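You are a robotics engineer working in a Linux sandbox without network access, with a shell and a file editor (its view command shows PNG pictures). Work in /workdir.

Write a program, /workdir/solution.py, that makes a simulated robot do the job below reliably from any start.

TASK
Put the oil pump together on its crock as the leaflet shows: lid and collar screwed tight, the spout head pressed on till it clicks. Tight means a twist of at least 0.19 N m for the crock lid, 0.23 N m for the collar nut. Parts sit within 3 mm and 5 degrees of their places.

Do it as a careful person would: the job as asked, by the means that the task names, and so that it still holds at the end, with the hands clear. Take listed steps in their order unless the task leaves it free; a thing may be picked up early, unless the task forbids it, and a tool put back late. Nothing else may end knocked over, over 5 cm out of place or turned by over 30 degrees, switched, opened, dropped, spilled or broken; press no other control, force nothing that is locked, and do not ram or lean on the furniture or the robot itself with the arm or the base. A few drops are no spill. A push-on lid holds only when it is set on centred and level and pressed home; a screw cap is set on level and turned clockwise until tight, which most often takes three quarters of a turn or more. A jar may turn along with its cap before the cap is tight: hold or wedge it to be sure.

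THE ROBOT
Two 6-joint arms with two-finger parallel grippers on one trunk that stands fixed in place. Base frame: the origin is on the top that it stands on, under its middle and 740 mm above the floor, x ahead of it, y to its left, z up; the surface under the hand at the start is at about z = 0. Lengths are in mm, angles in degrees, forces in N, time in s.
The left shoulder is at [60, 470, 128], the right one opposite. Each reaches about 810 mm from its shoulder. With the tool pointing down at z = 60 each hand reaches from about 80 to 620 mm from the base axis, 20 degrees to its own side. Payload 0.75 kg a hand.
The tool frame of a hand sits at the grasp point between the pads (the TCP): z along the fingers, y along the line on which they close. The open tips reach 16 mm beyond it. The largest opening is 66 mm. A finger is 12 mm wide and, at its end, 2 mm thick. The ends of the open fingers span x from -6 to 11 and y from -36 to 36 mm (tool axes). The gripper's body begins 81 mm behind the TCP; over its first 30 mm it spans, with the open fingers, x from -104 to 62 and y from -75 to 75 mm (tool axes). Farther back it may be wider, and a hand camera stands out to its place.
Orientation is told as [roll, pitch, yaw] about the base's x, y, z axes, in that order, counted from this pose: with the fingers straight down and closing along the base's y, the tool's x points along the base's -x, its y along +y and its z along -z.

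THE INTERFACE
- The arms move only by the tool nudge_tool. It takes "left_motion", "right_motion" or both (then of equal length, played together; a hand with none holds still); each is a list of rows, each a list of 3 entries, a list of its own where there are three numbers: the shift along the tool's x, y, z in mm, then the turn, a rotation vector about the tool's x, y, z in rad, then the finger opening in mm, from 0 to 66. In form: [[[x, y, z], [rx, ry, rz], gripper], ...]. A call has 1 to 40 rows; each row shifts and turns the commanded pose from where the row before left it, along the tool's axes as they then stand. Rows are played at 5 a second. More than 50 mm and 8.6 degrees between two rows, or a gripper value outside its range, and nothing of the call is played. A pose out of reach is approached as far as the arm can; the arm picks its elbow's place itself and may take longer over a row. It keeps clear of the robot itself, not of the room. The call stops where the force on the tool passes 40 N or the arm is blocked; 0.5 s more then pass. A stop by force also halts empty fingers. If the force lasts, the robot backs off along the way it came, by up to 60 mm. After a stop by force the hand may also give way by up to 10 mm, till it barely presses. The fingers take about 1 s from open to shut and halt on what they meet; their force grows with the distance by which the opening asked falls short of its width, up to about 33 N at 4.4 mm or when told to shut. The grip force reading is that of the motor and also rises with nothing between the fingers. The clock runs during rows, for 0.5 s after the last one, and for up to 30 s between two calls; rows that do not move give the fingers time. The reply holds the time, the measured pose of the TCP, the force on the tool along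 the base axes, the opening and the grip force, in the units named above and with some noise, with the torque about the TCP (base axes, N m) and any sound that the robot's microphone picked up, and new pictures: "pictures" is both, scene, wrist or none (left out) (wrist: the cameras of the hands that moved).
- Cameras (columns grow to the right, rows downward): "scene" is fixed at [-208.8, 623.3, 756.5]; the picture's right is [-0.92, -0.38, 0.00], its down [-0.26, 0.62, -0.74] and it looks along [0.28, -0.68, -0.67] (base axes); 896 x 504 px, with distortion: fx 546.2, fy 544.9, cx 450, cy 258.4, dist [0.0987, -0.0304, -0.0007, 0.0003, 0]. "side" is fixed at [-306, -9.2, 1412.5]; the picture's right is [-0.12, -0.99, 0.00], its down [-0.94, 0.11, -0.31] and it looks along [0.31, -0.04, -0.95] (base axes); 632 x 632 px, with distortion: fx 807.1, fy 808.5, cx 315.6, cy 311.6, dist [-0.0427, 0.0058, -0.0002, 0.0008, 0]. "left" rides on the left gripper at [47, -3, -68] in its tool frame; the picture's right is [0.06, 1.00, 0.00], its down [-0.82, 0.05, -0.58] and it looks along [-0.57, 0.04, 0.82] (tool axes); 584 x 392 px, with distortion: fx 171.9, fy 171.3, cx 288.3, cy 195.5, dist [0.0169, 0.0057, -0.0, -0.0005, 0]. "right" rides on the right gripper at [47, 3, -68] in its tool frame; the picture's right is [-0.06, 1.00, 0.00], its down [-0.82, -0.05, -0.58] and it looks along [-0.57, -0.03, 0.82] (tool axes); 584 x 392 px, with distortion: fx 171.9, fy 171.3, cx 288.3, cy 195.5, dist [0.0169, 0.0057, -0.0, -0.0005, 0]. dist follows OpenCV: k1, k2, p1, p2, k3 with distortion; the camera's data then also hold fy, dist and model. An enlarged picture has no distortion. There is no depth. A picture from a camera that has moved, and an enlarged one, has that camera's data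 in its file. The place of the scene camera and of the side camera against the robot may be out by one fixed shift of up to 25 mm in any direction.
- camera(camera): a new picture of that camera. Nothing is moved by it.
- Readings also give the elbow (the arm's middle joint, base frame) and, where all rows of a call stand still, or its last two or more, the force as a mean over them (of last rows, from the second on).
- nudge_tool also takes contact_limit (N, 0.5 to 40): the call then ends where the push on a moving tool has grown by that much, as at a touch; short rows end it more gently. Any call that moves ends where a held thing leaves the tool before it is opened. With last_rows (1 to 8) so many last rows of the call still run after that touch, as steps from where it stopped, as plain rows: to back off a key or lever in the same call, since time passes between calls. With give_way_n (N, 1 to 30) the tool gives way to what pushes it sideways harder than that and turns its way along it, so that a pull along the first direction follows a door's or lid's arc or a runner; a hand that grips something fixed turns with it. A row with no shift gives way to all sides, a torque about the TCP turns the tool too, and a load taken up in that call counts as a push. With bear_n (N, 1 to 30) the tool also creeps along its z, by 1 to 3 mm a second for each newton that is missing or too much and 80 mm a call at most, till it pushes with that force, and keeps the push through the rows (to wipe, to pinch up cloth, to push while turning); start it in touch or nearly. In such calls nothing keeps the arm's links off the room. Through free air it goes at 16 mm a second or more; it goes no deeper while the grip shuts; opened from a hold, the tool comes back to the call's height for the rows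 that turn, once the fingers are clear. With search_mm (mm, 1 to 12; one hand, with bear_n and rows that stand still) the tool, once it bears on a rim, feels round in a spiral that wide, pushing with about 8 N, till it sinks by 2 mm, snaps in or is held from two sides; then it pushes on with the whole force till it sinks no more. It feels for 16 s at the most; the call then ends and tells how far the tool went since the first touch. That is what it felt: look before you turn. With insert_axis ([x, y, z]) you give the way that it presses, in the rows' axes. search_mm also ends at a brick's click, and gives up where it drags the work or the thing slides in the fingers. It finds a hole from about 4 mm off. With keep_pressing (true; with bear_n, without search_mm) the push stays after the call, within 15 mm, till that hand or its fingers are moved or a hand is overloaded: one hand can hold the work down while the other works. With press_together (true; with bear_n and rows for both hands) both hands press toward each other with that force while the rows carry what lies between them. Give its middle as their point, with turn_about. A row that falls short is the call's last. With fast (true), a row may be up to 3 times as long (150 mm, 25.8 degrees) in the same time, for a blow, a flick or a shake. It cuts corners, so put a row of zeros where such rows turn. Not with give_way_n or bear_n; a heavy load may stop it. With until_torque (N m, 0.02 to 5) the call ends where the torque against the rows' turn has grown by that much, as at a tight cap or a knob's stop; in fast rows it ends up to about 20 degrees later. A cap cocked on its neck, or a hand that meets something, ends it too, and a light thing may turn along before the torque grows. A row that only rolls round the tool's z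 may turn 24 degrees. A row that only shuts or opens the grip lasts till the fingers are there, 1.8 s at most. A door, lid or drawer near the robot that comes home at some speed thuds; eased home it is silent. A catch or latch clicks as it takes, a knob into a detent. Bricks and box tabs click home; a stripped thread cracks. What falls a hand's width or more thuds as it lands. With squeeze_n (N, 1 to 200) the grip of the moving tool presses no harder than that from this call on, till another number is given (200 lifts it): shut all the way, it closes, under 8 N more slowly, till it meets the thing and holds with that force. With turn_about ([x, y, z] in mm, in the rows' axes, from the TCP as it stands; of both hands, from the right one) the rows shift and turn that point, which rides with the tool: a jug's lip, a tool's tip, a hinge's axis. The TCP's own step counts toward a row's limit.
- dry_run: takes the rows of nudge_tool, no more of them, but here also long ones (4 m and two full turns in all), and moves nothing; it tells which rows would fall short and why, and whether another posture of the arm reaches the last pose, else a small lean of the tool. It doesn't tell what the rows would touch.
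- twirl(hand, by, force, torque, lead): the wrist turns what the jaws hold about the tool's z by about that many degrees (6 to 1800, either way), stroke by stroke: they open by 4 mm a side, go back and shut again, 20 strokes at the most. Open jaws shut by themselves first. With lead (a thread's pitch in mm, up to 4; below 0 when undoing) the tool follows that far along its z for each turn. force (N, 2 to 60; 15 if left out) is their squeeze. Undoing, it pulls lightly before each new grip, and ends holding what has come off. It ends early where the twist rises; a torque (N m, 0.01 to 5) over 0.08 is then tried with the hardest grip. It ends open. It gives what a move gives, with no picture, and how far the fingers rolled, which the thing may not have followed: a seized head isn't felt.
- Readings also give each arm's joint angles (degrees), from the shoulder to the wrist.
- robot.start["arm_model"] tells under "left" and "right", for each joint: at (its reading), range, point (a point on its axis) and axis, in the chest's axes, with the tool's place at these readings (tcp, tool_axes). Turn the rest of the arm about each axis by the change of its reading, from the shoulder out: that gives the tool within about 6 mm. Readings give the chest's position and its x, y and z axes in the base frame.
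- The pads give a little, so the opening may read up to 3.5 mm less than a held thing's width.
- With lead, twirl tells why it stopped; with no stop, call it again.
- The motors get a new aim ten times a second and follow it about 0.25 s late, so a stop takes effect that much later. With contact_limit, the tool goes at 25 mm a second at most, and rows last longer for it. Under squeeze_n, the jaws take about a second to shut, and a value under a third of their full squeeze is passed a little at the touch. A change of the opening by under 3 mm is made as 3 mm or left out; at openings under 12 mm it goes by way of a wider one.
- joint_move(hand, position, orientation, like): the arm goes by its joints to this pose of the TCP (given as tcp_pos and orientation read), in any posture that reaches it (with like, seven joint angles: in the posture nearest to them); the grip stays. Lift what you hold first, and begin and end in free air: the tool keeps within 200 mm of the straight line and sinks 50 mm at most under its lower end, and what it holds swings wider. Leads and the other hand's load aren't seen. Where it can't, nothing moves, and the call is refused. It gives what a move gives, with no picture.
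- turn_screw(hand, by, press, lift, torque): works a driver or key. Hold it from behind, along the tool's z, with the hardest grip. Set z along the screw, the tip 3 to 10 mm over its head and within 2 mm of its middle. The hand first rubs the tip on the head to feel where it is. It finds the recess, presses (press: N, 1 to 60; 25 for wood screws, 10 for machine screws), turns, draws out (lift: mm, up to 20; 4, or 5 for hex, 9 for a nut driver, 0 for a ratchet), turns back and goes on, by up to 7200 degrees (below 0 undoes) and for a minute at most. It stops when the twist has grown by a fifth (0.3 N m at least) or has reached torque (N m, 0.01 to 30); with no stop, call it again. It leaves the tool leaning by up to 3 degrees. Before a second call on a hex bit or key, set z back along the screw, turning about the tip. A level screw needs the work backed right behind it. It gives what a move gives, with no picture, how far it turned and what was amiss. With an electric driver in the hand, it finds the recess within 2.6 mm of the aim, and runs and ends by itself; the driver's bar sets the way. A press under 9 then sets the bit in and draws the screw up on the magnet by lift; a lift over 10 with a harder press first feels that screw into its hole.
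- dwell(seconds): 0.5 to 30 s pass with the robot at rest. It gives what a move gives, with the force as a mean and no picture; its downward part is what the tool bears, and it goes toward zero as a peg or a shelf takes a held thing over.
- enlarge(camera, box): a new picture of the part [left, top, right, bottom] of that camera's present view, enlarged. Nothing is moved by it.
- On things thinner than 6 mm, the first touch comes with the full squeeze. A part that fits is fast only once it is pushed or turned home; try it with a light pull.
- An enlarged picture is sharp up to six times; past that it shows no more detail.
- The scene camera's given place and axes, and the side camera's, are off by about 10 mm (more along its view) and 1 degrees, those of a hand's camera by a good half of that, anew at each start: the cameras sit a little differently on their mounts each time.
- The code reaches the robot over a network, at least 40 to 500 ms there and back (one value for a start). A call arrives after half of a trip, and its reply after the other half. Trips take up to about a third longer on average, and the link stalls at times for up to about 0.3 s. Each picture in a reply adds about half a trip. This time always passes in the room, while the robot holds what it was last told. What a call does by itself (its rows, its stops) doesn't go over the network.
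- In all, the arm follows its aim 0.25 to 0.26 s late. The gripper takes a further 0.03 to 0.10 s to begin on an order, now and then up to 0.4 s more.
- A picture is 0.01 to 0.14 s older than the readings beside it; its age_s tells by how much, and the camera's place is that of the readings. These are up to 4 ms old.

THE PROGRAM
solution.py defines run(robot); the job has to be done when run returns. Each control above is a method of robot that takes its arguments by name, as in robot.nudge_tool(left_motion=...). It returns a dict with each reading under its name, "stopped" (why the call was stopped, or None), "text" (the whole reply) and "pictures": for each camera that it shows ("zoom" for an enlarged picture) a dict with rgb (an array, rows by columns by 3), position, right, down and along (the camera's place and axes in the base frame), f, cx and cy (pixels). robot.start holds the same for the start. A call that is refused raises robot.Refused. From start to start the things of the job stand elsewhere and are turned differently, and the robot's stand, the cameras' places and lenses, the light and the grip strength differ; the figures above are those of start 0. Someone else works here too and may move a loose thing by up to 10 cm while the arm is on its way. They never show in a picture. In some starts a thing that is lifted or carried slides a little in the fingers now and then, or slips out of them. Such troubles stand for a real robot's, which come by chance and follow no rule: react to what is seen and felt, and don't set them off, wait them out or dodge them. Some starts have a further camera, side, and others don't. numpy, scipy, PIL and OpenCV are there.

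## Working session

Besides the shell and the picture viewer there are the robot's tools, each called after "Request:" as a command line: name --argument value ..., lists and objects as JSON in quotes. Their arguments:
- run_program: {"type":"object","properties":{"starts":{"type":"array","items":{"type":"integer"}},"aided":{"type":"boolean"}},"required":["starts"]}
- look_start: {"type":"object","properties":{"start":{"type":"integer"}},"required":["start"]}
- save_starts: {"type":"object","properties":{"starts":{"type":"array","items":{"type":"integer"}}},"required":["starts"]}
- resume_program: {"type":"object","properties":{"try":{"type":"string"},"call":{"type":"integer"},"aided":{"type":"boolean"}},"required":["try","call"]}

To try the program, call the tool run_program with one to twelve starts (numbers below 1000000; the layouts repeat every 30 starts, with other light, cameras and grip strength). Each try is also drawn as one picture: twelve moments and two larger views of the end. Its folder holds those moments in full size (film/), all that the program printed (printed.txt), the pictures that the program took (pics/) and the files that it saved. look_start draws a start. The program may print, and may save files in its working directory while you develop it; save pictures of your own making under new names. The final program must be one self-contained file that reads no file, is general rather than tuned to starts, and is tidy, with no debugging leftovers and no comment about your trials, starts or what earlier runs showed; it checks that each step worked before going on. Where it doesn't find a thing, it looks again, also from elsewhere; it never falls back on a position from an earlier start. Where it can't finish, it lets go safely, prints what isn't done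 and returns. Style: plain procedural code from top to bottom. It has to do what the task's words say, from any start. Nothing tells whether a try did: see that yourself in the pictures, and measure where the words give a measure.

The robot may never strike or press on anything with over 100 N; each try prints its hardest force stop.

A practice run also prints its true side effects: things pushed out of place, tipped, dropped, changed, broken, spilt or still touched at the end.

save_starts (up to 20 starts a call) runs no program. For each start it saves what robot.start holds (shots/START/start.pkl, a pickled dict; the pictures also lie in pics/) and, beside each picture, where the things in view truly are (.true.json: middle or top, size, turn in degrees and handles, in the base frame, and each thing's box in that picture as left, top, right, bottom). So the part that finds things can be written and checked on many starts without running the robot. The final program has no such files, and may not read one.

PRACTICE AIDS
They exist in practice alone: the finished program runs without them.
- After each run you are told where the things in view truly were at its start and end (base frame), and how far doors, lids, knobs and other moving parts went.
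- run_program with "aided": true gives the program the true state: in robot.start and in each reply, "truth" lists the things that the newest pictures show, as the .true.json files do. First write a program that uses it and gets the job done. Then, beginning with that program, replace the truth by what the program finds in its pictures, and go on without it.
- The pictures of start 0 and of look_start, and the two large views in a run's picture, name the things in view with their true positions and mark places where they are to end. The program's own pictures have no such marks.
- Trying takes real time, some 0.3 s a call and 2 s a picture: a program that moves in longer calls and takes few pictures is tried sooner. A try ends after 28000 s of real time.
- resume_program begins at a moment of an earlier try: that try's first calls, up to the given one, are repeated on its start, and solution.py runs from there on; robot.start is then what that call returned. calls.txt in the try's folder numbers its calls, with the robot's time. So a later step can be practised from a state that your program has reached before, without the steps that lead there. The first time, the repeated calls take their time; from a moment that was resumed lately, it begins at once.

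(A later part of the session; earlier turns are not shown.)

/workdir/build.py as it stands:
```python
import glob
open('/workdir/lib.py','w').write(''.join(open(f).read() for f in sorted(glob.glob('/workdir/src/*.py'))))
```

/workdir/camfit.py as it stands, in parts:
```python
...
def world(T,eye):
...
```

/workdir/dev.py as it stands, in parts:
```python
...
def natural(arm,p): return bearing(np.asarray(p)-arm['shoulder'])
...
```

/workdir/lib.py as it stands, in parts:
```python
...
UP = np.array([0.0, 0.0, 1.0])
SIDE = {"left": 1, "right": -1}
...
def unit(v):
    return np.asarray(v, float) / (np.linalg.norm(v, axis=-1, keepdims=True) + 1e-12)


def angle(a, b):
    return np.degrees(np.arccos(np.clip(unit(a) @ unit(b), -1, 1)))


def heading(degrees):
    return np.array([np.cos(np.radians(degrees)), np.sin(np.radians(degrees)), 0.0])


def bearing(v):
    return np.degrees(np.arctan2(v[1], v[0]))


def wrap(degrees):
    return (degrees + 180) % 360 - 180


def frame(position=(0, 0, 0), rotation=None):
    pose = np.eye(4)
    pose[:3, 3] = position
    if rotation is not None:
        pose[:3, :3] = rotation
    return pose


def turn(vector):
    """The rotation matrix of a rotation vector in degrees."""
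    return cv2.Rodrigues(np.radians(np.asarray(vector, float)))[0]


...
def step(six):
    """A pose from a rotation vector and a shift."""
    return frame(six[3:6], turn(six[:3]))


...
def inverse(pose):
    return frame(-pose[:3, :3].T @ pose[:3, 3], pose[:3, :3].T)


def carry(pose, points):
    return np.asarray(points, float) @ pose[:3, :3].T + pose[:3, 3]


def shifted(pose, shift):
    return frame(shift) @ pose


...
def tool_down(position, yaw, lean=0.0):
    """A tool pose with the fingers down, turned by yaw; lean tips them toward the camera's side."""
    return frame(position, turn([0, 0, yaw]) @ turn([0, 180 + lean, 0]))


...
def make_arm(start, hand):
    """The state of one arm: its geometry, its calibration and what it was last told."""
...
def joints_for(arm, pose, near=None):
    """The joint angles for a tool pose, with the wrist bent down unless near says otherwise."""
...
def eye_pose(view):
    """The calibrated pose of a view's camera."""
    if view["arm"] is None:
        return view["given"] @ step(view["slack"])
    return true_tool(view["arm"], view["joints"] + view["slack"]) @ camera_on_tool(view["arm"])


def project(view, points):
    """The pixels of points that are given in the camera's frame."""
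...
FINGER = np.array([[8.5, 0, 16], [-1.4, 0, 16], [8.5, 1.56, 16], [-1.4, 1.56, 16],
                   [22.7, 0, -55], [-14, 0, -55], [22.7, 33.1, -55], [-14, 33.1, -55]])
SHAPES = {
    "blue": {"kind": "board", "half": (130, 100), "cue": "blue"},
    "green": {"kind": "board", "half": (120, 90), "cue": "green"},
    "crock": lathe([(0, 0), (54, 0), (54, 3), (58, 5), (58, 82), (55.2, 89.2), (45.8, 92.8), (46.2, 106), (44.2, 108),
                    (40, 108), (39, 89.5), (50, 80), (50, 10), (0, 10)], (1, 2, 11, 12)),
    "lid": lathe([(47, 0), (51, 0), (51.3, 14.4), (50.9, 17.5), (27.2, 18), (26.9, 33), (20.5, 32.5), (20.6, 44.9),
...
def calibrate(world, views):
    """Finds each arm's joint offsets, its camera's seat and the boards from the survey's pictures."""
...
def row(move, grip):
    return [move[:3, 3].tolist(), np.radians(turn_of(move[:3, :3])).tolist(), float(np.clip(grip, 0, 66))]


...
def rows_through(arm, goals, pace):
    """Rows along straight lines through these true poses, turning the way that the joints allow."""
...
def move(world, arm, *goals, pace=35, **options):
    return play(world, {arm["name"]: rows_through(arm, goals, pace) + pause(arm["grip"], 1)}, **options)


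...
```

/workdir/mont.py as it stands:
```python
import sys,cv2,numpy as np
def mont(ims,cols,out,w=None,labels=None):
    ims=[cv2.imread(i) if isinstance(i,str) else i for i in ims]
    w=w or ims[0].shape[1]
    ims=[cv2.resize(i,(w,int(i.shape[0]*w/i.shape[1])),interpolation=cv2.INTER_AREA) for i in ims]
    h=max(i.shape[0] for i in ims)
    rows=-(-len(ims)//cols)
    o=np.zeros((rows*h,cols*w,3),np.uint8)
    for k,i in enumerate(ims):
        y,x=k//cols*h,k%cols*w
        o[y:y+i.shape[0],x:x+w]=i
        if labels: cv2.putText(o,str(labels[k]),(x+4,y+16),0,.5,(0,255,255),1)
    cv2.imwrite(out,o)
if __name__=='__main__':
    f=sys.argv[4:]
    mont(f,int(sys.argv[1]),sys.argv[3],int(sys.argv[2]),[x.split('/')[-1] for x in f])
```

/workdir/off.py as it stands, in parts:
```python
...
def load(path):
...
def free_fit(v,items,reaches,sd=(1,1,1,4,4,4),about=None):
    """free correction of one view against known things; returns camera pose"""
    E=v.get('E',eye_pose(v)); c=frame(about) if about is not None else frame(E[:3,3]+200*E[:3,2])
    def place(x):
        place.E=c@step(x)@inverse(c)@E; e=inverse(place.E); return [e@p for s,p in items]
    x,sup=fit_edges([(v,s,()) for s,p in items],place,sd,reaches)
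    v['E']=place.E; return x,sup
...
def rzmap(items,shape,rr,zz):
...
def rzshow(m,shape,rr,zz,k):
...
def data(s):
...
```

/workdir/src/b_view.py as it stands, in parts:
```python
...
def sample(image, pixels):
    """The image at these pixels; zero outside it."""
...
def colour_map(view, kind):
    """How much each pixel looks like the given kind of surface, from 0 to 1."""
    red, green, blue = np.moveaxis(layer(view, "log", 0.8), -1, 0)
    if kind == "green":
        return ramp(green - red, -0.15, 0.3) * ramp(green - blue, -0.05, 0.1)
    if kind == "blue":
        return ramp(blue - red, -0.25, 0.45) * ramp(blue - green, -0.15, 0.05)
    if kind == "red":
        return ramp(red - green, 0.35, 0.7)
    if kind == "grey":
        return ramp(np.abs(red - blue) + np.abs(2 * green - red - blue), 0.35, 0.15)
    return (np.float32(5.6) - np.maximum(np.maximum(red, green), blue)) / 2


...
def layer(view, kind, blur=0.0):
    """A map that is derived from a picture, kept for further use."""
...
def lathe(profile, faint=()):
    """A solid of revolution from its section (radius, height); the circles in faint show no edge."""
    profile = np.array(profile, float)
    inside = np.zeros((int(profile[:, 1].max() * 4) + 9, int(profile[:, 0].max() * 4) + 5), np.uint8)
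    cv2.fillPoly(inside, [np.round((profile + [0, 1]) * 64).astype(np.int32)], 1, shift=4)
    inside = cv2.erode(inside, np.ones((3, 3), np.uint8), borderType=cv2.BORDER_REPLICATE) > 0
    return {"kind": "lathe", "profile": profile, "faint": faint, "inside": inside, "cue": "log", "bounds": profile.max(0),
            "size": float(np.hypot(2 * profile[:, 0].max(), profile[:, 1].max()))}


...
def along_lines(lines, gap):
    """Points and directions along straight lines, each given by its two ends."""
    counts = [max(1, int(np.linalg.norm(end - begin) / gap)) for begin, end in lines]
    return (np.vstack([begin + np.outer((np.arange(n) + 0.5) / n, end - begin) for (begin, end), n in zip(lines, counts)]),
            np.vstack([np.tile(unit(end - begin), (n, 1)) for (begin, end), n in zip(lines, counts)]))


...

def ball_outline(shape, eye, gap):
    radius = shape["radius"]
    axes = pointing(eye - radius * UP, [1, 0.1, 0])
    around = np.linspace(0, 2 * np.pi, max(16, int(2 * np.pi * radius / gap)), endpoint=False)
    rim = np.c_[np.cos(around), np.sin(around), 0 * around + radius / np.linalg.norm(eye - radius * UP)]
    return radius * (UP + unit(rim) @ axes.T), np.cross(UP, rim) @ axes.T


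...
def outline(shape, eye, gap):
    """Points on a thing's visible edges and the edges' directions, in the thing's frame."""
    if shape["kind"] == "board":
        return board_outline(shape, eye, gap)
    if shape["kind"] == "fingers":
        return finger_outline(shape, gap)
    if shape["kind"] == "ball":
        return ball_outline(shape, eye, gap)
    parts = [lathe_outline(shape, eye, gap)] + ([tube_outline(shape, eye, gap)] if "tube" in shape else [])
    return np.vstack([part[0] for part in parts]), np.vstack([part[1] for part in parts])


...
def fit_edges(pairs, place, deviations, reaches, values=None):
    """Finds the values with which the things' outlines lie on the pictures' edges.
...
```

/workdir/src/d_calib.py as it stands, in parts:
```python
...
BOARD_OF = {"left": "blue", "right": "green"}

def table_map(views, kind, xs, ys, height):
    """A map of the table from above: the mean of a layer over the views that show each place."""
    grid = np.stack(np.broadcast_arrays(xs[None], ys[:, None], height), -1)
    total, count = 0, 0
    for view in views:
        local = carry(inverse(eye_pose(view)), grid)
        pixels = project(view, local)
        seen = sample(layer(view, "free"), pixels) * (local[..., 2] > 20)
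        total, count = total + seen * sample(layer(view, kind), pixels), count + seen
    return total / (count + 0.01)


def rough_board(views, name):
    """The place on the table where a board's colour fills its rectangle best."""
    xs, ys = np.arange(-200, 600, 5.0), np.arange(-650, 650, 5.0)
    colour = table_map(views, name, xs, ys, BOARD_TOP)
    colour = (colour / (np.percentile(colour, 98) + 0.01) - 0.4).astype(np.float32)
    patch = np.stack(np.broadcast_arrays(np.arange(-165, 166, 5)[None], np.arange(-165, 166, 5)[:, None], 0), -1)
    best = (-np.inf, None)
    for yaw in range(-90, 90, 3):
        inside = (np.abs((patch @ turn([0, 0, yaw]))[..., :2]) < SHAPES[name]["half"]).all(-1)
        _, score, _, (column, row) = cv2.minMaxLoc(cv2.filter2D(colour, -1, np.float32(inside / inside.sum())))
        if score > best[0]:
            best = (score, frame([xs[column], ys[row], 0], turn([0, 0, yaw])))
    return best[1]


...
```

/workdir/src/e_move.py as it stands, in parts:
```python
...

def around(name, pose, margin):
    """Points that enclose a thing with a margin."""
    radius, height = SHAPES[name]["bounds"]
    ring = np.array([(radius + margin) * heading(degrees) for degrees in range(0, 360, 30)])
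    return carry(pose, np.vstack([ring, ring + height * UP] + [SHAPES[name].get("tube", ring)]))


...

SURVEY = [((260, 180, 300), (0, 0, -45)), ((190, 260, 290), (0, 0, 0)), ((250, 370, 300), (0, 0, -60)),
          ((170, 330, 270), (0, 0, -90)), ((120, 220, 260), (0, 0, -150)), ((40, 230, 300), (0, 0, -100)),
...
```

```bash
cd /workdir; cut -c1-520 runs/020_start1/printed.txt | head -16
```

```text
target rod [  0.02  -1.31   0.   190.47 -27.06 105.65] 0.692571798465339
top [188.29 -27.1  200.63]
target collar [ -0.    -0.     0.   189.24 -26.66 132.77] 0.8261121268148309
0.35695475339889526 0.475804797057613 [  16.36   -7.8  -151.59   40.    320.26    6.35]
0 0 [131. -24. 160. -29.  52.  -1.] 6 ['stopped', 'text', 'left hand would fall short', 'truth', 'pictures'] left hand would fall short: row 4, 5, 6 (row 4: the arm would meet the robot's body; short by 13.0 mm and 4.0 degrees; no clear posture reaches the last pose from here)
180 0 [131. -25. 160. -29.  52. 179.] 24 ['stopped', 'text', 'left hand would fall short', 'truth', 'pictures'] left hand would fall short: row 20, 21, 22, 23, 24 (row 20: the arm would meet the robot's body; short by 5.0 mm and 8.0 degrees; no clear posture reaches the last pose from here)
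40 0 [131. -24. 160. -29.  52.  39.] 8 ['stopped', 'text', 'left hand would fall short', 'truth', 'pictures'] left hand would fall short: row 8 (row 8: the arm would meet the robot's body; short by 29.0 mm and 1.0 degrees; no clear posture reaches the last pose from here; it does with the tool turned by [13.0, 5.0, 4.0] degrees about the base axes)
-40 0 [132. -24. 160. -29.  52. -40.] 10 ['stopped', 'text', 'left hand would fall short', 'truth', 'pictures'] left hand would fall short: row 8, 9, 10 (row 8: the arm would meet the robot's body; short by 13.0 mm and 7.0 degrees; no clear posture reaches the last pose from here)
140 0 [130. -25. 160. -29.  52. 138.] 19 ['stopped', 'text', 'left hand would fall short', 'truth', 'pictures'] left hand would fall short: row 16, 17, 18, 19 (row 16: the arm would meet the robot's body; short by 5.0 mm and 8.0 degrees; no clear posture reaches the last pose from here)
220 0 [ 131.  -25.  160.  -29.   52. -141.] 22 ['stopped', 'text', 'left hand would fall short', 'truth', 'pictures'] left hand would fall short: row 21, 22 (row 21: the arm would meet the robot's body; short by 15.0 mm and 0.0 degrees; no clear posture reaches the last pose from here; it does with the tool turned by [13.0, 5.0, 4.0] degrees about the base axes)
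0 20 [136.  -5. 150. -28.  65.   7.] 8 ['stopped', 'text', 'left hand would fall short', 'truth', 'pictures'] left hand would fall short: row 7, 8 (row 7: the arm would meet the robot's body; short by 6.0 mm and 0.0 degrees; no clear posture reaches the last pose from here; it does with the tool turned by [21.0, 14.0, 16.0] degrees about the base axes)
0 -20 [113. -44. 169. -15.  37. -31.] 6 ['stopped', 'text', 'left hand would fall short', 'truth', 'pictures'] left hand would fall short: row 3, 4, 5, 6 (row 3: the arm would meet the robot's body; short by 4.0 mm and 1.0 degrees; no clear posture reaches the last pose from here)
180 20 [111. -45. 169. -14.  37. 146.] 24 ['stopped', 'text', 'left hand would fall short', 'truth', 'pictures'] left hand would fall short: row 17, 18, 19, 20, 21, 22, 23, 24 (row 17: the arm would meet the robot's body; short by 6.0 mm and 8.0 degrees; no clear posture reaches the last pose from here)
180 -20 [ 136.   -6.  151.  -28.   66. -173.] 26 ['stopped', 'text', 'left hand would fall short', 'truth', 'pictures'] left hand would fall short: row 24, 25, 26 (row 24: joint 6 at its end (1 is at the shoulder); short by 1.0 mm and 4.0 degrees; no clear posture reaches the last pose from here; it does with the tool turned by [21.0, 14.0, 16.0] degrees about the base axes)
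```

```bash
cd /workdir; cp solution.py v/spout_try.py; cat > solution.py <<'E'
import sys,re; sys.path.insert(0,'/workdir')
from dev import *
def run(robot):
    w={'robot':robot,'arms':{h:make_arm(robot.start,h) for h in SIDE},'things':{}}; L=w['arms']['left']; out=[]
    move(w,L,tool_down((200,230,260),-60)); rng=np.random.default_rng(0)
    def probe(kind,A,B):
        rows=rows_through(dict(L),[A],150); n=len(rows)
        rows=rows+[row(inverse(A)@B,66)]
        t=robot.dry_run(left_motion=rows)['text']; m=re.search(r'\(row (\d+): ([^;]*); short by ([\d.]+) mm and ([\d.]+)',t)
        out.append((kind,A,B,n,m and (int(m[1]),m[2],float(m[3]),float(m[4])),t))
    sh=L['shoulder']*[1,1,0]
    for z in (20,60,120,200):
        for dy in (0,45,90,135,170,-90):
            probe('own',tool_down(sh+300*heading(-70)+z*UP,-70+dy),tool_down(sh+40*heading(-70)+z*UP,-70+dy))
    for i in range(170):
        b=rng.uniform(-125,10); R=turn(rng.uniform(0,50)*heading(rng.uniform(0,360)))@tool_down([0,0,0],b+rng.uniform(-150,150))[:3,:3]; z=rng.choice([20,20,40,70,130,200])
        probe('own',frame(sh+320*heading(b)+z*UP,R),frame(sh+20*heading(b)+z*UP,R))
    for i in range(130):
        b=rng.uniform(-10,100); R=turn(rng.uniform(0,50)*(i>50)*heading(rng.uniform(0,360)))@tool_down([0,0,0],-85+rng.uniform(-150,150))[:3,:3]; z=rng.choice([20,20,60,130,200,260])
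        probe('mast',frame(250*heading(b)+z*UP,R),frame(z*UP+[-10,0,0],R))
    pickle.dump((L,out),open('probe.pkl','wb'))
    for o in out[:24]: print(o[1][2,3],joints_for(L,o[1])[5].round(),o[3],o[4])
E
```

```text
(no output)
```

Request:
run_program --starts '[1]' --aided true

```text
start 1: the program ran to its end; ended at 26 s after 325 calls; force stops 0; side effects: none; picture: runs/021_start1/film.png
truly, at the start (base frame, mm): pump barrel middle [170.0, -296.0, 68.0], turned -62.0 degrees; valve ball middle [283.0, -202.0, 17.0], turned 152.0 degrees; pump spring middle [157.0, -171.0, 34.0], turned 83.0 degrees; piston rod middle [117.0, -290.0, 56.0], turned -90.0 degrees; crock lid middle [227.0, 220.0, 31.0], turned -90.0 degrees; collar nut middle [131.0, 85.0, 11.0], turned -100.0 degrees; spout head middle [6.0, 307.0, 17.0], turned -67.0 degrees; oil pump leaflet middle [435.0, -29.0, 133.0], turned -97.0 degrees; stoneware crock middle [187.0, -20.0, 54.0], turned -90.0 degrees; blue drying board middle [167.0, 220.0, 4.0], turned -90.0 degrees; green drying board middle [167.0, -250.0, 15.0], turned -90.0 degrees
truly, at the end (base frame, mm): pump barrel middle [170.0, -296.0, 68.0], turned -62.0 degrees; valve ball middle [283.0, -202.0, 17.0], turned 152.0 degrees; pump spring middle [157.0, -171.0, 34.0], turned 83.0 degrees; piston rod middle [117.0, -290.0, 56.0], turned -90.0 degrees; crock lid middle [227.0, 220.0, 31.0], turned -90.0 degrees; collar nut middle [131.0, 85.0, 11.0], turned -100.0 degrees; spout head middle [6.0, 307.0, 17.0], turned -67.0 degrees; oil pump leaflet middle [435.0, -29.0, 133.0], turned -97.0 degrees; blue drying board middle [167.0, 220.0, 4.0], turned -90.0 degrees; stoneware crock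 middle [187.0, -20.0, 54.0], turned -90.0 degrees; green drying board middle [167.0, -250.0, 15.0], turned -90.0 degrees
20.0 -0.0 2 (3, "the arm would meet the robot's body", 96.0, 0.0)
20.0 45.0 5 (6, "the arm would meet the robot's body", 132.0, 0.0)
20.0 90.0 10 (11, "the arm would meet the robot's body", 132.0, 0.0)
20.0 135.0 16 (17, "the arm would meet the robot's body", 125.0, 0.0)
20.0 170.0 20 (21, "the arm would meet the robot's body", 114.0, 0.0)
20.0 -90.0 13 (14, "the arm would meet the robot's body", 135.0, 0.0)
60.0 0.0 2 (3, "the arm would meet the robot's body", 84.0, 0.0)
60.0 45.0 5 (6, "the arm would meet the robot's body", 119.0, 0.0)
60.0 90.0 10 (11, "the arm would meet the robot's body", 120.0, 0.0)
60.0 135.0 16 (17, "the arm would meet the robot's body", 114.0, 0.0)
60.0 170.0 20 (21, "the arm would meet the robot's body", 93.0, 0.0)
60.0 -90.0 13 (14, "the arm would meet the robot's body", 124.0, 0.0)
120.0 -0.0 2 (3, "the arm would meet the robot's body", 33.0, 0.0)
120.0 45.0 5 (6, "the arm would meet the robot's body", 54.0, 0.0)
120.0 90.0 10 (11, "the arm would meet the robot's body", 62.0, 0.0)
120.0 135.0 16 (17, "the arm would meet the robot's body", 51.0, 0.0)
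120.0 170.0 20 (21, "the arm would meet the robot's body", 27.0, 0.0)
120.0 -90.0 13 (14, "the arm would meet the robot's body", 60.0, 0.0)
200.0 0.0 2 None
200.0 45.0 5 None
200.0 90.0 10 None
200.0 135.0 16 None
200.0 170.0 20 None
200.0 -90.0 13 None
```

```bash
cd /workdir; cat > t.py <<'E'
from off import *
from scipy.optimize import least_squares
from collections import Counter
L,out=pickle.load(open('runs/021_start1/probe.pkl','rb'))
print(Counter((o[0],o[4] and (o[4][0]==o[3]+1,o[4][1])) for o in out))
def boxpts(x0,x1,y,z0,z1): 
    g=np.stack(np.meshgrid(np.linspace(x0,x1,5),np.linspace(-y,y,7),np.linspace(z0,z1,3)),-1).reshape(-1,3); return g
def seg(P,a,b):
    t=np.clip((P-a)@(b-a)/((b-a)@(b-a)),0,1); return np.linalg.norm(P-a-t[:,None]*(b-a),axis=1)
for kind in('own','mast'):
    D=[]
    for k,A,B,n,m,t in out:
        if k==kind and m and m[0]==n+1 and 'body' in m[1] and m[3]<1: D.append(frame(B[:3,3]+m[2]*unit(A[:3,3]-B[:3,3]),A[:3,:3]))
    def res(p):
        P=np.vstack([boxpts(*p[:5]),boxpts(-5,10,p[5],-50,10),np.outer(np.linspace(-110,-200,5),UP)])
        r=np.r_[np.zeros(210),np.full(5,p[6])]
        a,b=(np.r_[60,470,0],np.r_[60,470,p[7]]) if kind=='own' else (np.r_[p[9],0,0],np.r_[p[7],0,400])
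        return np.array([(seg(carry(T,P),a,b)-r).min()-p[8] for T in D])
    p0=np.array([-40,40,75,-81,-120,36,30,128 if kind=='own' else -80,80,0.])
    f=least_squares(lambda p:np.r_[res(p),(p-p0)*.03],p0,loss='soft_l1',f_scale=4); r=res(f.x)
    print(kind,len(D),f.x.round(),np.percentile(r,[0,5,25,50,75,95,100]).round())
    pickle.dump(D,open(f'v/{kind}.pkl','wb'))
    if kind=='mast':
        for T in D[:40]: print(T[:3,3].round(),np.hypot(*T[:2,3]).round(),round(wrap(bearing(T[:3,0])-bearing(-T[:3,3]))),end=' | ')
E
python t.py
```

```text
Counter({('own', (True, "the arm would meet the robot's body")): 160, ('mast', (True, "the arm would meet the robot's body")): 118, ('own', None): 15, ('own', (True, 'joint 6 at its end (1 is at the shoulder)')): 6, ('mast', None): 5, ('own', (True, "the arm can't take that pose from this posture")): 4, ('mast', (False, 'joint 5 at its end (1 is at the shoulder)')): 4, ('own', (True, 'joint 5 at its end (1 is at the shoulder)')): 3, ('mast', (True, 'joint 5 at its end (1 is at the shoulder)')): 3, ('own', (True, 'joint 1 at its end (1 is at the shoulder)')): 2, ('own', (False, 'joint 5 at its end (1 is at the shoulder)')): 2, ('own', (True, 'joint 1, 6 at its end (1 is at the shoulder)')): 1, ('own', (False, "the arm would meet the robot's body")): 1})
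own 160 [-29.  30.  66. -36. -54.  41.  71.  25. 115.   0.] [-17. -12.  -6.   0.   5.  33.  52.]
mast 118 [-115.   71.   90.  -90. -183.   82.   45. -100.    9.   57.] [-23.  -6.  -3.  -0.   2.   8.  11.]
[  1.  50. 200.] 50.0 -91 | [84. 37. 20.] 92.0 -38 | [57. 90. 20.] 106.0 72 | [85. 12. 20.] 86.0 36 | [  9.   5. 200.] 11.0 17 | [77. 64. 60.] 100.0 -165 | [ 54.  -1. 130.] 54.0 -122 | [65. 50. 20.] 82.0 -15 | [53. 95. 20.] 109.0 -68 | [91. 60. 20.] 109.0 -72 | [ 33.   7. 200.] 34.0 117 | [67. 37. 60.] 76.0 -133 | [ -1. 102.  20.] 102.0 110 | [ 14.  39. 200.] 42.0 92 | [ -6. 102.  20.] 102.0 -60 | [ 93. -11.  20.] 94.0 136 | [47. 68. 20.] 83.0 -147 | [ 38.  19. 130.] 43.0 -18 | [ -7.  73. 130.] 73.0 -77 | [37. 86. 20.] 94.0 -45 | [ 63. -12.  60.] 64.0 -35 | [118.  29.  20.] 121.0 168 | [ -6.  53. 260.] 53.0 -119 | [11. 85. 60.] 86.0 116 | [ 69. -10.  60.] 70.0 41 | [  9.  37. 260.] 39.0 -157 | [ -6.  52. 130.] 52.0 180 | [110.  -1.  20.] 110.0 -76 | [  2.   2. 260.] 3.0 -51 | [-12.  80.  60.] 81.0 128 | [ 20.  90. 200.] 92.0 163 | [69. 57. 20.] 89.0 -138 | [ 36.  63. 130.] 73.0 65 | [42. 75. 60.] 86.0 -54 | [  8. 101.  20.] 102.0 122 | [ 29.  43. 200.] 52.0 72 | [82. 12. 20.] 83.0 -32 | [  3.  42. 200.] 42.0 -64 | [93. 55. 20.] 108.0 -78 | [ 30. 126.  20.] 129.0 169 | 
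```

```bash
cd /workdir; cat > t.py <<'E'
from off import *
from scipy.optimize import least_squares
D={k:pickle.load(open(f'v/{k}.pkl','rb')) for k in('own','mast')}
def boxpts(x0,x1,y,z0,z1,n=(4,5,3)): return np.stack(np.meshgrid(np.linspace(x0,x1,n[0]),np.linspace(-y,y,n[1]),np.linspace(z0,z1,n[2])),-1).reshape(-1,3)
def seg(P,a,b):
    t=np.clip((P-a)@(b-a)/((b-a)@(b-a)),0,1); return np.linalg.norm(P-a-t[:,None]*(b-a),axis=1)
def cyl(P,c,r,h):
    q=np.c_[np.hypot(*(P[:,:2]-c).T)-r,P[:,2]-h]; return np.linalg.norm(np.maximum(q,0),axis=1)+np.minimum(q.max(1),0)
F=np.vstack([FINGER[:4]+t*(FINGER[4:]-FINGER[:4]) for t in np.linspace(0,1,5)])+[0,33,0]; F=np.vstack([F,F*[1,-1,1]])
names='barx0 barx1 barz armw armz0 armz1 wr  baseR baseH colR colH  mR mH pR px0 px400'.split()
def res(p):
    P=np.vstack([F,boxpts(p[0],p[1],75,-81,p[2]),boxpts(-104,62,p[3],p[4],p[5],(9,3,3)),boxpts(-p[6],p[6],p[6],-120,-220,(3,3,4))]); o=[]
    for T in D['own']: Q=carry(T,P); o.append(min(cyl(Q,[60,470],p[7],p[8]).min(),cyl(Q,[60,470],p[9],p[10]).min()))
    for T in D['mast']: Q=carry(T,P); o.append(min(cyl(Q,[0,0],p[11],p[12]).min(),seg(Q,np.r_[p[14],0,0],np.r_[p[15],0,400]).min()-p[13]))
    return np.array(o)
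p0=np.array([-30,30,-111,25,-81,-130,30,115,40,85,150,55,60,28,0,-90.])
f=least_squares(lambda p:np.r_[res(p),(p-p0)*.05],p0,loss='soft_l1',f_scale=3); r=res(f.x)
print(dict(zip(names,f.x.round().tolist())))
for x in (r[:160],r[160:]): print(np.percentile(x,[0,5,25,50,75,95,100]).round())
L=pickle.load(open('runs/021_start1/probe.pkl','rb'))[0]
for T,e in zip(D['own'],r):
    if abs(e)>12: print(round(e),T[2,3].round(),np.hypot(*(T[:2,3]-[60,470])).round(),joints_for(L,T).round())
E
python t.py
```

```text
{'barx0': -44.0, 'barx1': 38.0, 'barz': -105.0, 'armw': 27.0, 'armz0': -88.0, 'armz1': -169.0, 'wr': 51.0, 'baseR': 120.0, 'baseH': 62.0, 'colR': 71.0, 'colH': 127.0, 'mR': 53.0, 'mH': 57.0, 'pR': 6.0, 'px0': 100.0, 'px400': -93.0}
[-21. -11.  -5.  -0.   5.  39.  58.]
[-10.  -5.  -2.   0.   2.   6.  28.]
-19 20.0 154.0 [ 70. -23. 157.  -0.  46. 170.]
-12 130.0 87.0 [ 93. -21. 143. -14. 101.  -6.]
51 200.0 86.0 [  2. -68. 142.  28. 112.  52.]
42 200.0 98.0 [132. -40. 142. -31. 116.  12.]
27 20.0 176.0 [ 40. -24. 158.  10.  39.  -8.]
52 200.0 60.0 [ 77. -57. 139. -18. 114. 144.]
58 200.0 58.0 [ 51. -50. 138.  16. 116.  35.]
44 200.0 30.0 [156. -43. 138.  -7. 120. 131.]
14 40.0 177.0 [  43.  -22.  151.    6.   51. -137.]
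20 70.0 199.0 [155. -24. 154. -43.  58. 160.]
46 200.0 82.0 [  32.  -50.  141.   26.  115. -163.]
-20 40.0 119.0 [ 46.   1. 146.  20.  78. -44.]
53 200.0 34.0 [144. -38. 138.  -8. 121.   7.]
-16 20.0 128.0 [ 83.  -5. 147.  -6.  66.  -8.]
58 200.0 53.0 [-67. -49. 138.  15. 117.  41.]
-12 70.0 197.0 [ 62. -45. 165.  35.  34. 106.]
15 20.0 182.0 [ 25. -20. 160. -36.  41.  41.]
12 130.0 108.0 [ 53. -47. 151.  26.  92. -93.]
-21 20.0 112.0 [ 33.   5. 143.  -6.  74.  20.]
-13 20.0 226.0 [ 43. -14. 164.  78.  34. -29.]
39 200.0 55.0 [ 18. -47. 141.  19. 121. -58.]
```

```bash
cd /workdir; python - <<'E'
s=open('v/spout_try.py').read()
a=s.index("        for spin,lean in"); b=s.index("        g=best")
s=s[:a]+"""        q=carry(P,[0,0,24]); y=bearing(P[:3,2]); y=y+180*(abs(wrap(y-natural(L,q)))>90); print('yaw',y,natural(L,q))
        best=inverse(P)@tool_down(q,y,8)@frame([-2,0,0]); print(robot.dry_run(left_motion=rows_through(dict(L),[P@best@frame([0,0,-70]),P@best],35))['text'])
"""+s[b:]
open('solution.py','w').write(s)
E
```

```text
(no output)
```

Request:
resume_program --try "017_start1" --call 343 --aided true

```text
start 1: the program crashed; ended at 497 s after 14 calls; force stops 0; side effects: none; picture: runs/022_start1/film.png
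truly, at the start (base frame, mm): pump barrel middle [170.0, -296.0, 68.0], turned -62.0 degrees; valve ball middle [283.0, -202.0, 17.0], turned 152.0 degrees; pump spring middle [157.0, -171.0, 34.0], turned 83.0 degrees; piston rod middle [117.0, -290.0, 56.0], turned -90.0 degrees; crock lid middle [227.0, 220.0, 31.0], turned -90.0 degrees; collar nut middle [131.0, 85.0, 11.0], turned -100.0 degrees; spout head middle [6.0, 307.0, 17.0], turned -67.0 degrees; oil pump leaflet middle [435.0, -29.0, 133.0], turned -97.0 degrees; stoneware crock middle [187.0, -20.0, 54.0], turned -90.0 degrees; blue drying board middle [167.0, 220.0, 4.0], turned -90.0 degrees; green drying board middle [167.0, -250.0, 15.0], turned -90.0 degrees
truly, at the end (base frame, mm): pump barrel middle [191.0, -22.0, 88.0], turned -56.0 degrees; piston rod middle [191.0, -23.0, 152.0], turned -100.0 degrees; crock lid middle [191.0, -22.0, 117.0], turned 6.0 degrees; collar nut middle [191.0, -22.0, 142.0], turned 158.0 degrees; spout head middle [8.0, 309.0, 17.0], turned -63.0 degrees; blue drying board middle [167.0, 223.0, 4.0], turned -91.0 degrees; green drying board middle [167.0, -250.0, 15.0], turned -90.0 degrees; stoneware crock middle [191.0, -22.0, 54.0], turned -95.0 degrees; oil pump leaflet middle [435.0, -29.0, 133.0], turned -97.0 degrees; napkin middle [362.0, -571.0, 16.0], its own corners [[402.0, -603.0, 1.0], [350.0, -662.0, 16.0], [258.0, -541.0, 1.0], [460.0, -445.0, 1.0]], 34% lying open
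target rod [ -0.16  -0.48  -0.   189.49 -27.4  105.15] 0.6902127368576502
top [188.7  -27.13 200.14]
target collar [ -0.    -0.     0.   189.25 -26.74 132.71] 0.8197748878588312
0.35869020223617554 0.46442382811133914 [  16.5    -7.23 -151.65   40.01  320.33    6.68]
yaw 327.7879322170627 -100.13111466299175
left hand would fall short: row 15, 16 (row 15: the arm would meet the robot's body; short by 34.0 mm and 1.0 degrees; no clear posture reaches the last pose from here)
target spout [  21.33  -23.42 -148.58   42.72  317.45    6.93] 0.8808412444944748
Traceback (most recent call last):
  File "solution.py", line 20, in run
    move(w,L,G@frame([0,0,-5]),pace=12); print(settle(w,L,G,across=.8,along=1))
                                               ~~~~~~^^^^^^^^^^^^^^^^^^^^^^^^^
  File "/workdir/lib.py", line 702, in settle
    if jog(world, arm, correction(arm, goal, held, slack))["stopped"]:
       ~~~^^^^^^^^^^^^^^^^^^^^^^^^^^^^^^^^^^^^^^^^^^^^^^^^
  File "/workdir/lib.py", line 675, in jog
    reply = play(world, {arm["name"]: [row(inverse(arm["read"]) @ arm_points(arm, before + aim)[2], arm["grip"])]
  File "/workdir/lib.py", line 660, in play
    reply = act(world, "nudge_tool", pictures="none", **options,
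  File "/workdir/lib.py", line 618, in act
    reply = getattr(world["robot"], control)(**arguments)
  File "/workdir/dev.py", line 15, in g
    r=f(**k); s.log.append((n,k,r)); s.eat(r); return r
Refused: row 1 steps farther than a row can; nothing moved
```

```bash
cd /workdir; cut -c1-620 runs/022_start1/printed.txt | head -16
```

```text
target rod [ -0.16  -0.48  -0.   189.49 -27.4  105.15] 0.6902127368576502
top [188.7  -27.13 200.14]
target collar [ -0.    -0.     0.   189.25 -26.74 132.71] 0.8197748878588312
0.35869020223617554 0.46442382811133914 [  16.5    -7.23 -151.65   40.01  320.33    6.68]
yaw 327.7879322170627 -100.13111466299175
left hand would fall short: row 15, 16 (row 15: the arm would meet the robot's body; short by 34.0 mm and 1.0 degrees; no clear posture reaches the last pose from here)
target spout [  21.33  -23.42 -148.58   42.72  317.45    6.93] 0.8808412444944748
Traceback (most recent call last):
  File "solution.py", line 20, in run
    move(w,L,G@frame([0,0,-5]),pace=12); print(settle(w,L,G,across=.8,along=1))
                                               ~~~~~~^^^^^^^^^^^^^^^^^^^^^^^^^
  File "/workdir/lib.py", line 702, in settle
```

```bash
cd /workdir; cat > t.py <<'E'
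from off import *
rr,zz=np.arange(3,26,.25),np.arange(4,36,.25); ims=[]
items={k:[] for k in range(4)}
for s in (1,6,15,17):
    st,arms,views,T=load(f'runs/005_start{s}/log.pkl')
    w={'arms':arms,'things':{}}; calibrate(w,views[:14]); B=w['things']['green']
    for v in views:
        v['maps']={}
        if v['arm']['name']!='right': continue
        v['E']=eye_pose(v)
        if v['tag']!='zoom':
            x,sup=free_fit(v,[(SHAPES['green'],B)],[3,2,1],(.2,.2,.2,1,1,1))
        for k,c in enumerate([(-50,-40),(65,45),(-50,45),(65,-40)]):
            P=B@frame([*c,0]); l=carry(inverse(v['E']),P[:3,3]); u=project(v,l)
            if 40<u[0]<544 and 40<u[1]<300: items[k].append((v,P))
for k in range(4):
    m=rzmap(items[k],None,rr,zz); ims.append(rzshow(m,{'profile':np.zeros((2,2))},rr,zz,14)); print(len(items[k]))
cv2.imwrite('v/a.png',np.hstack(ims))
E
python t.py
```

```text
31
35
30
32
```

View /workdir/v/a.png

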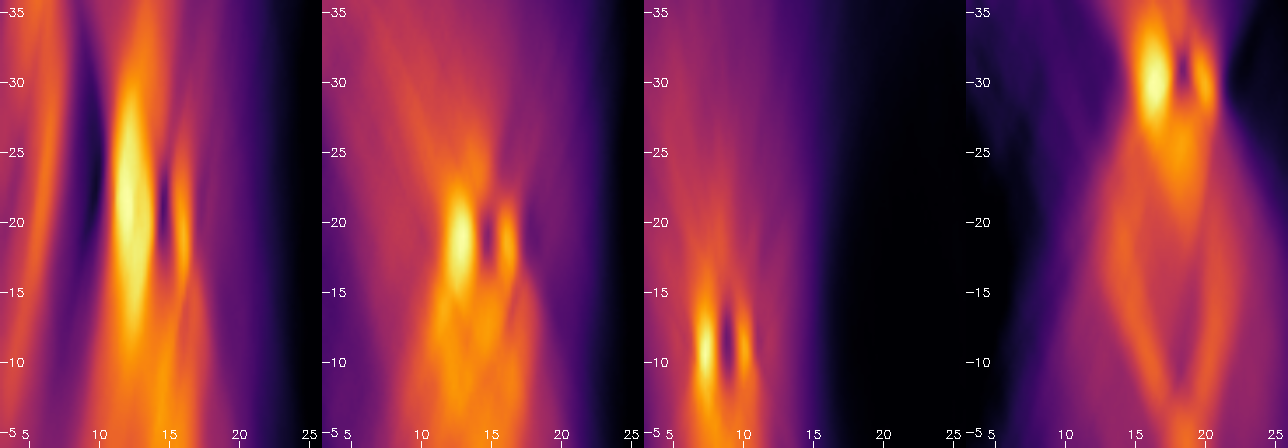

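```bash
cd /workdir; cat > src/c_shapes.py <<'E'


# ---------------------------------------------------------------- the things and the gripper

BOARD_TOP, BOARD_ROUNDING = 8.0, 1.5
FINGER = np.array([[8.5, 0, 16], [-1.4, 0, 16], [8.5, 1.56, 16], [-1.4, 1.56, 16],
                   [22.7, 0, -55], [-14, 0, -55], [22.7, 33.1, -55], [-14, 33.1, -55]])
SHAPES = {
    "blue": {"kind": "board", "half": (130, 100), "cue": "blue", "holders": []},
    "green": {"kind": "board", "half": (120, 90), "cue": "green",
              "holders": [(-50, -40, 16.5, 20), (65, 45, 16.5, 18), (-50, 45, 10.5, 11), (65, -40, 20.5, 30)]},
    "leaflet": {"kind": "leaflet", "half": 210, "rise": np.array([134.0, 0, 265]), "depth": 193, "cue": "log",
                "bounds": (60, 0)},
    "crock": lathe([(0, 0), (54, 0), (54, 3), (58, 5), (58, 82), (55.2, 89.2), (45.8, 92.8), (46.2, 106), (44.2, 108),
                    (40, 108), (39, 89.5), (50, 80), (50, 10), (0, 10)], (1, 2, 11, 12)),
    "lid": lathe([(47, 0), (51, 0), (51.3, 14.4), (50.9, 17.5), (27.2, 18), (26.9, 33), (20.5, 32.5), (20.6, 44.9),
                  (19.6, 46), (17.4, 46), (17.7, 36), (17, 12), (47, 12)], (0, 11, 12)),
    "collar": lathe([(21, 0), (25.2, 0), (25.2, 22.5), (8.2, 22.5), (6.6, 20.7), (6.6, 18.7), (21, 18)], (0, 6)),
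    "barrel": lathe([(0, 0), (12.6, 0), (15.6, 4), (15.6, 112.5), (20, 112.5), (20, 120), (13.7, 120), (12.4, 116),
                     (12.4, 10), (0, 10)], (8,)),
    "rod": lathe([(0, 0), (12, 0), (12, 14), (6, 14), (6, 92), (4.5, 95), (0, 95)], (1,)),
    "spring": lathe([(9.9, 1), (11.5, 1), (11.5, 51), (9.9, 51)], (0,)),
    "ball": {"kind": "ball", "radius": 9.0, "cue": "log", "bounds": (9.0, 18.0), "drums": np.array([[9.0, 0, 18]])},
    "spout": dict(lathe([(0, 0), (17.7, 0), (17.7, 13.8), (22, 20), (22, 29), (18, 33), (0, 33)]),
                  tube=np.array([[22, 0, 24], [69.7, 0, 24], [79.4, 0, 9.2]]), bore=4.3),
}

# The ways in which a thing may rest: its roll, its pitch, the height of its middle and the yaws worth trying.
ALL_ROUND = range(0, 360, 10)
RESTS = {
    "leaflet": [(0, 0, 0, range(-30, 31, 2))],
    "crock": [(0, 0, 54, [0])],
    "lid": [(0, 0, 23, [0])],
    "collar": [(0, 0, 11, [0])],
    "ball": [(0, 0, 9, [0])],
    "barrel": [(0, 0, 60, [0]), (0, 88, 15, ALL_ROUND)],
    "rod": [(0, 0, 47.5, [0]), (0, 94, 9, ALL_ROUND)],
    "spring": [(0, 0, 25.5, [0]), (0, 90, 11.5, range(0, 180, 10))],
    "spout": [(0, 0, 16.5, ALL_ROUND), (80, 0, 20, ALL_ROUND), (-80, 0, 20, ALL_ROUND)],
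}


def middle_of(name):
    return frame(SHAPES[name]["bounds"][1] / 2 * UP)


def around(name, pose, margin=0):
    """Points that enclose a thing with a margin."""
    radius, height = SHAPES[name]["bounds"]
    ring = np.array([(radius + margin) * heading(degrees) for degrees in range(0, 360, 30)])
    return carry(pose, np.vstack([ring, ring + height * UP] + [SHAPES[name].get("tube", ring)]))


def off_drum(points, radius, bottom, top):
    """The distance of points from an upright cylinder; below zero inside it."""
    out = np.hypot(points[..., 0], points[..., 1]) - radius
    over = np.maximum(points[..., 2] - top, bottom - points[..., 2])
    return np.hypot(np.maximum(out, 0), np.maximum(over, 0)) + np.minimum(np.maximum(out, over), 0)


def off_line(points, begin, end):
    share = np.clip((points - begin) @ (end - begin) / np.sum((end - begin) ** 2), 0, 1)
    return np.linalg.norm(points - begin - share[..., None] * (end - begin), axis=-1)


def off_thing(points, name, pose):
    """The distance of points from a thing."""
    shape, local = SHAPES[name], carry(inverse(pose), points)
    x, y, z = np.moveaxis(local, -1, 0)
    if shape["kind"] == "board":
        gaps = [np.maximum(np.maximum(abs(x) - shape["half"][0], abs(y) - shape["half"][1]), z - BOARD_TOP)]
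        gaps += [off_drum(local - [hx, hy, 0], radius, 0, top) for hx, hy, radius, top in shape["holders"]]
    elif shape["kind"] == "leaflet":
        front = local @ unit(np.cross(shape["rise"], [0, 1, 0]))
        gaps = [np.max([front, abs(y) - shape["half"], x - shape["depth"], z - shape["rise"][2]], 0)]
    else:
        gaps = [off_drum(local, *drum) for drum in shape["drums"]]
    if "tube" in shape:
        gaps += [off_line(local, *ends) - shape["bore"] for ends in zip(shape["tube"], shape["tube"][1:])]
    return np.min(gaps, 0)


def off_robot(points, spread=0):
    """The distance of points from the camera mast and the arms' bases, these made wider by spread."""
    gaps = [off_drum(points, 50, 0, 60), off_line(points, np.zeros(3), np.array([-330.0, 0, 1200])) - 30]
    for side in (-1, 1):
        local = points - [60, 470 * side, 0]
        gaps += [off_drum(local, 100 + spread, 0, 42 + spread), off_drum(local, 52 + spread, 0, 120 + spread)]
    return np.min(gaps, 0)
E
python - <<'E'
s=open('/workdir/src/b_view.py').read()
s=s.replace('''    return {"kind": "lathe", "profile": profile, "faint": faint, "inside": inside, "cue": "log", "bounds": profile.max(0),
            "size": float(np.hypot(2 * profile[:, 0].max(), profile[:, 1].max()))}''','''    drums = [(max(r0, r1), z0, z1) for (r0, z0), (r1, z1) in zip(profile, profile[1:]) if z1 > z0]
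    return {"kind": "lathe", "profile": profile, "faint": faint, "inside": inside, "drums": drums, "cue": "log",
            "bounds": profile.max(0), "size": float(np.hypot(2 * profile[:, 0].max(), profile[:, 1].max()))}''')
s=s.replace('''def ball_outline(''','''def leaflet_outline(shape, gap):
    """The foot of the leaflet's face and the lower part of its sides."""
    left, right = np.array([[0, shape["half"], 0], [0, -shape["half"], 0.0]])
    return along_lines([(left + 0.4 * shape["rise"], left), (left, right), (right, right + 0.4 * shape["rise"])], gap)


def ball_outline(''')
s=s.replace('''    if shape["kind"] == "ball":
        return ball_outline''','''    if shape["kind"] == "leaflet":
        return leaflet_outline(shape, gap)
    if shape["kind"] == "ball":
        return ball_outline''')
s=s.replace('0.35, 0.15)','0.4, 0.12)')
open('/workdir/src/b_view.py','w').write(s)
s=open('/workdir/src/e_move.py').read()
a=s.index('def around('); b=s.index('SURVEY = [')
s=s[:a]+s[b:]
open('/workdir/src/e_move.py','w').write(s)
E
cat > src/d_find.py <<'E'


# ---------------------------------------------------------------- finding things

CELL, STOREY = 2.0, 5.0


def refit(views, name, pose, deviations, reaches, hiders=()):
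    """Fits a thing to these views from a pose near the true one; gives its pose and the share of edges found.

    The deviations are those of a turn about the thing's middle and of a shift, both in the base's axes."""
    middle = frame((pose @ middle_of(name))[:3, 3])
    eyes = [inverse(eye_pose(view)) for view in views]
    pairs = [(view, SHAPES[name], [(SHAPES[other], eye @ at) for other, at in hiders]) for view, eye in zip(views, eyes)]
    values, support = fit_edges(pairs, lambda values: [eye @ middle @ step(values) @ inverse(middle) @ pose for eye in eyes],
                                deviations, reaches)
    return middle @ step(values) @ inverse(middle) @ pose, support[:, 0] @ support[:, 1] / (support[:, 1].sum() + 5)


def mean_over(views, kind, points):
    """The mean of a layer at these points of the room, over the views that show them."""
    total, count = 0, 0
    for view in views:
        local = carry(inverse(eye_pose(view)), points)
        pixels = project(view, local)
        seen = sample(layer(view, "free"), pixels) * (local[..., 2] > 20)
        if kind == "grain":
            uu, uv, vv = np.moveaxis(sample(layer(view, kind, 1.3), pixels), -1, 0)
            du, dv = (np.gradient(pixels[..., k], axis=1) + 1j * np.gradient(pixels[..., k], axis=0) for k in (0, 1))
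            size = uu * abs(du) ** 2 + 2 * uv * (du * dv.conj()).real + vv * abs(dv) ** 2
            values = (uu * du * du + 2 * uv * du * dv + vv * dv * dv) / (size + 1e-6) * (uu + vv)
        else:
            values = sample(layer(view, kind), pixels)
        total, count = total + seen * values, count + seen
    return total / (count + (0.7 if kind == "grain" else 0.01))


def table_map(views, kind, xs, ys, height):
    """A map from above at this height. In that of the grain, an edge is a complex number of twice its angle."""
    return mean_over(views, kind, np.stack(np.broadcast_arrays(xs[None], ys[:, None], height), -1)).astype(np.complex64)


def pattern(name, pose):
    """What a thing shows from above, as points with weights: its edges, and its colour against the ground around it."""
    shape = SHAPES[name]
    local, tangents = outline(shape, carry(inverse(pose), pose[:3, 3] + 400 * UP), shape["bounds"][0] / 5)
    points, tangents = carry(pose, local), tangents @ pose[:3, :3].T
    turns = -(tangents[:, 0] - 1j * tangents[:, 1]) ** 2
    if shape["kind"] == "leaflet":
        outward = np.cross(tangents, np.cross(pose[:3, :3] @ shape["rise"], pose[:3, 1]))
        inner, outer = points - 10 * unit(outward), points + 10 * unit(outward)
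    else:
        ways = np.array([heading(degrees) for degrees in range(0, 360, 20)])
        corners = points[(points @ ways.T).argmax(0)] + 7 * ways
        outer = np.vstack([corners + share * (np.roll(corners, 1, 0) - corners) for share in (0, 0.33, 0.67)])
        axis = np.where(np.hypot(local[:, :1], local[:, 1:2]) < shape["bounds"][0] + 1, local * UP, local * [1, 0, 1])
        inner = carry(pose, 0.6 * local + 0.4 * axis)[::3]
    colour = "red" if name == "spout" else "grey"
    return [("grain", points, turns / abs(turns).sum()), (colour, inner, np.full(len(inner), 0.4 / len(inner))),
            (colour, outer, np.full(len(outer), -0.4 / len(outer)))]


def candidates(views, name, rest, low, high, maps):
    """The few poses of one way of resting, between two corners of the table, that suit the views best."""
    roll, pitch, height, yaws = rest
    poses = [frame((ground + height) * UP, turn([0, 0, yaw]) @ turn([roll, pitch, 0])) @ inverse(middle_of(name))
             for yaw in yaws for ground in ([0] if name in ("leaflet", "crock") else [0, BOARD_TOP])]
    border = int((250 if name == "leaflet" else 100) / CELL)
    xs, ys = (np.arange(low[k] - border * CELL, high[k] + border * CELL, CELL) for k in (0, 1))
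    rows, columns = len(ys) - 2 * border, len(xs) - 2 * border
    scores = np.zeros((len(poses), rows, columns), np.float32)
    for pose, score in zip(poses, scores):
        for kind, points, weights in pattern(name, pose):
            for (x, y, z), weight in zip(np.round(points / [CELL, CELL, STOREY]).astype(int), weights.astype(np.complex64)):
                if (kind, z, border) not in maps:
                    maps[kind, z, border] = table_map(views, kind, xs, ys, z * STOREY)
                score += (weight * maps[kind, z, border][border + y:border + y + rows, border + x:border + x + columns]).real
    best, choice = scores.max(0), scores.argmax(0)
    for _ in range(8):
        column, line = cv2.minMaxLoc(best)[3]
        cv2.circle(best, (column, line), 9, -9, -1)
        yield shifted(poses[choice[line, column]], [xs[border + column], ys[border + line], 0])


def ground_under(world, point):
    """The height of what a thing stands on at this place."""
    on_board = min(off_thing(np.r_[point[:2], 0], name, world["things"][name]) for name in BOARD_OF.values()) < 4.5
    return BOARD_TOP if on_board else 0.0


def fit_resting(world, views, name, pose, reaches):
    """Fits a thing that rests somewhere; one that can only stand level is held to the ground."""
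    if name == "leaflet":
        return refit(views, name, pose, [0.01, 0.01, 3, 8, 8, 1], reaches)
    if name in ("lid", "collar", "spout") or (name != "ball" and pose[2, 2] < 0.8):
        return refit(views, name, pose, [4, 4, 4, 5, 5, 2], reaches)
    ground = 0 if name == "crock" else ground_under(world, pose[:3, 3])
    return refit(views, name, frame(np.r_[pose[:2, 3], ground]), [0.01, 0.01, 0.01, 5, 5, 0.1], reaches)


def contrast(views, name, pose):
    """By how much a thing's colour stands out from the ground around it."""
    return sum(mean_over(views, kind, points) @ weights for kind, points, weights in pattern(name, pose)[1:])


def is_taken(world, name, pose):
    """Whether the robot or another thing is where this one would be."""
    core = carry(pose, np.outer([0.2, 0.5, 0.8], SHAPES[name]["bounds"][1] * UP))
    others = [other for other in world["things"] if other != name and SHAPES[other]["kind"] != "board"]
    return min([off_robot(core).min()] + [off_thing(core, other, world["things"][other]).min() for other in others]) < 3


def search(world, views, name, low, high, maps):
    """The likeliest pose of a thing between two corners of the table, and its score."""
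    found = [(0, np.eye(4))]
    for rest in RESTS[name]:
        poses = [pose for pose in candidates(views, name, rest, low, high, maps) if not is_taken(world, name, pose)]
        for pose in poses[:2]:
            pose, support = fit_resting(world, views, name, pose, [8, 6, 6, 4, 4, 3, 2, 1.5])
            if not is_taken(world, name, pose):
                found.append((support + contrast(views, name, pose), pose))
    world["debug"] = found
    return max(found, key=lambda entry: entry[0])
E
python - <<'E'
s=open('/workdir/src/d_calib.py').read()
a=s.index('def table_map('); b=s.index('def rough_board')
s=s[:a]+s[b:]
s=s.replace("colour = table_map(views, name, xs, ys, BOARD_TOP)","colour = table_map(views, name, xs, ys, BOARD_TOP).real")
open('/workdir/src/d_calib.py','w').write(s)
E
cat > t.py <<'E'
from off import *
import sys
for s in map(int,sys.argv[1:]):
    w,views,T=data(s); t=time.time(); out=[]; M={'left':{},'right':{},'both':{}}; ims=[]
    for n,h in [('leaflet','both'),('crock','left'),('lid','left'),('collar','left'),('spout','left'),('barrel','right'),('rod','right'),('spring','right'),('ball','right')]:
        V=[v for v in views if h in('both',v['arm']['name'])]
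        lo,hi={'left':((-70,-100),(380,460)),'right':((-70,-500),(380,60)),'both':((230,-200),(430,200))}[h]
        sc,P=search(w,V,n,lo,hi,M[h]); w['things'][n]=P; tc=np.array(T[n if n!='leaflet' else 'oil pump leaflet']['centre'])
        c=carry(P,{'spout':[30,0,16.5],'leaflet':[96,0,133]}.get(n,middle_of(n)[:3,3]))
        oth=[x for x,Q in w['debug'] if np.linalg.norm(Q[:3,3]-P[:3,3])>5 or (n in('spout','barrel','rod') and angle(Q[:3,2],P[:3,2])>15)]
        out.append('%s %.2f/%.2f %s t%d/%d'%(n[:3],sc,max(oth),str((c-tc).round().astype(int).tolist()).replace(' ',''),angle(P[:3,2],UP),T[n]['tilt'] if n in T else 0))
    print(s,' | '.join(out),round(time.time()-t),flush=True)
    pickle.dump(w['things'],open(f'v/things{s}.pkl','wb'))
E
python build.py; (python t.py 0 2 3 4 5 6 > v/o1.txt &  python t.py 9 12 14 15 17 19 > v/o2.txt; wait); cat v/o1.txt v/o2.txt
```

```text
Traceback (most recent call last):
  File "/workdir/t.py", line 11, in <module>
    out.append('%s %.2f/%.2f %s t%d/%d'%(n[:3],sc,max(oth),str((c-tc).round().astype(int).tolist()).replace(' ',''),angle(P[:3,2],UP),T[n]['tilt'] if n in T else 0))
                                                  ~~~^^^^^
ValueError: max() iterable argument is empty
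Traceback (most recent call last):
  File "/workdir/t.py", line 11, in <module>
    out.append('%s %.2f/%.2f %s t%d/%d'%(n[:3],sc,max(oth),str((c-tc).round().astype(int).tolist()).replace(' ',''),angle(P[:3,2],UP),T[n]['tilt'] if n in T else 0))
                                                  ~~~^^^^^
ValueError: max() iterable argument is empty
```

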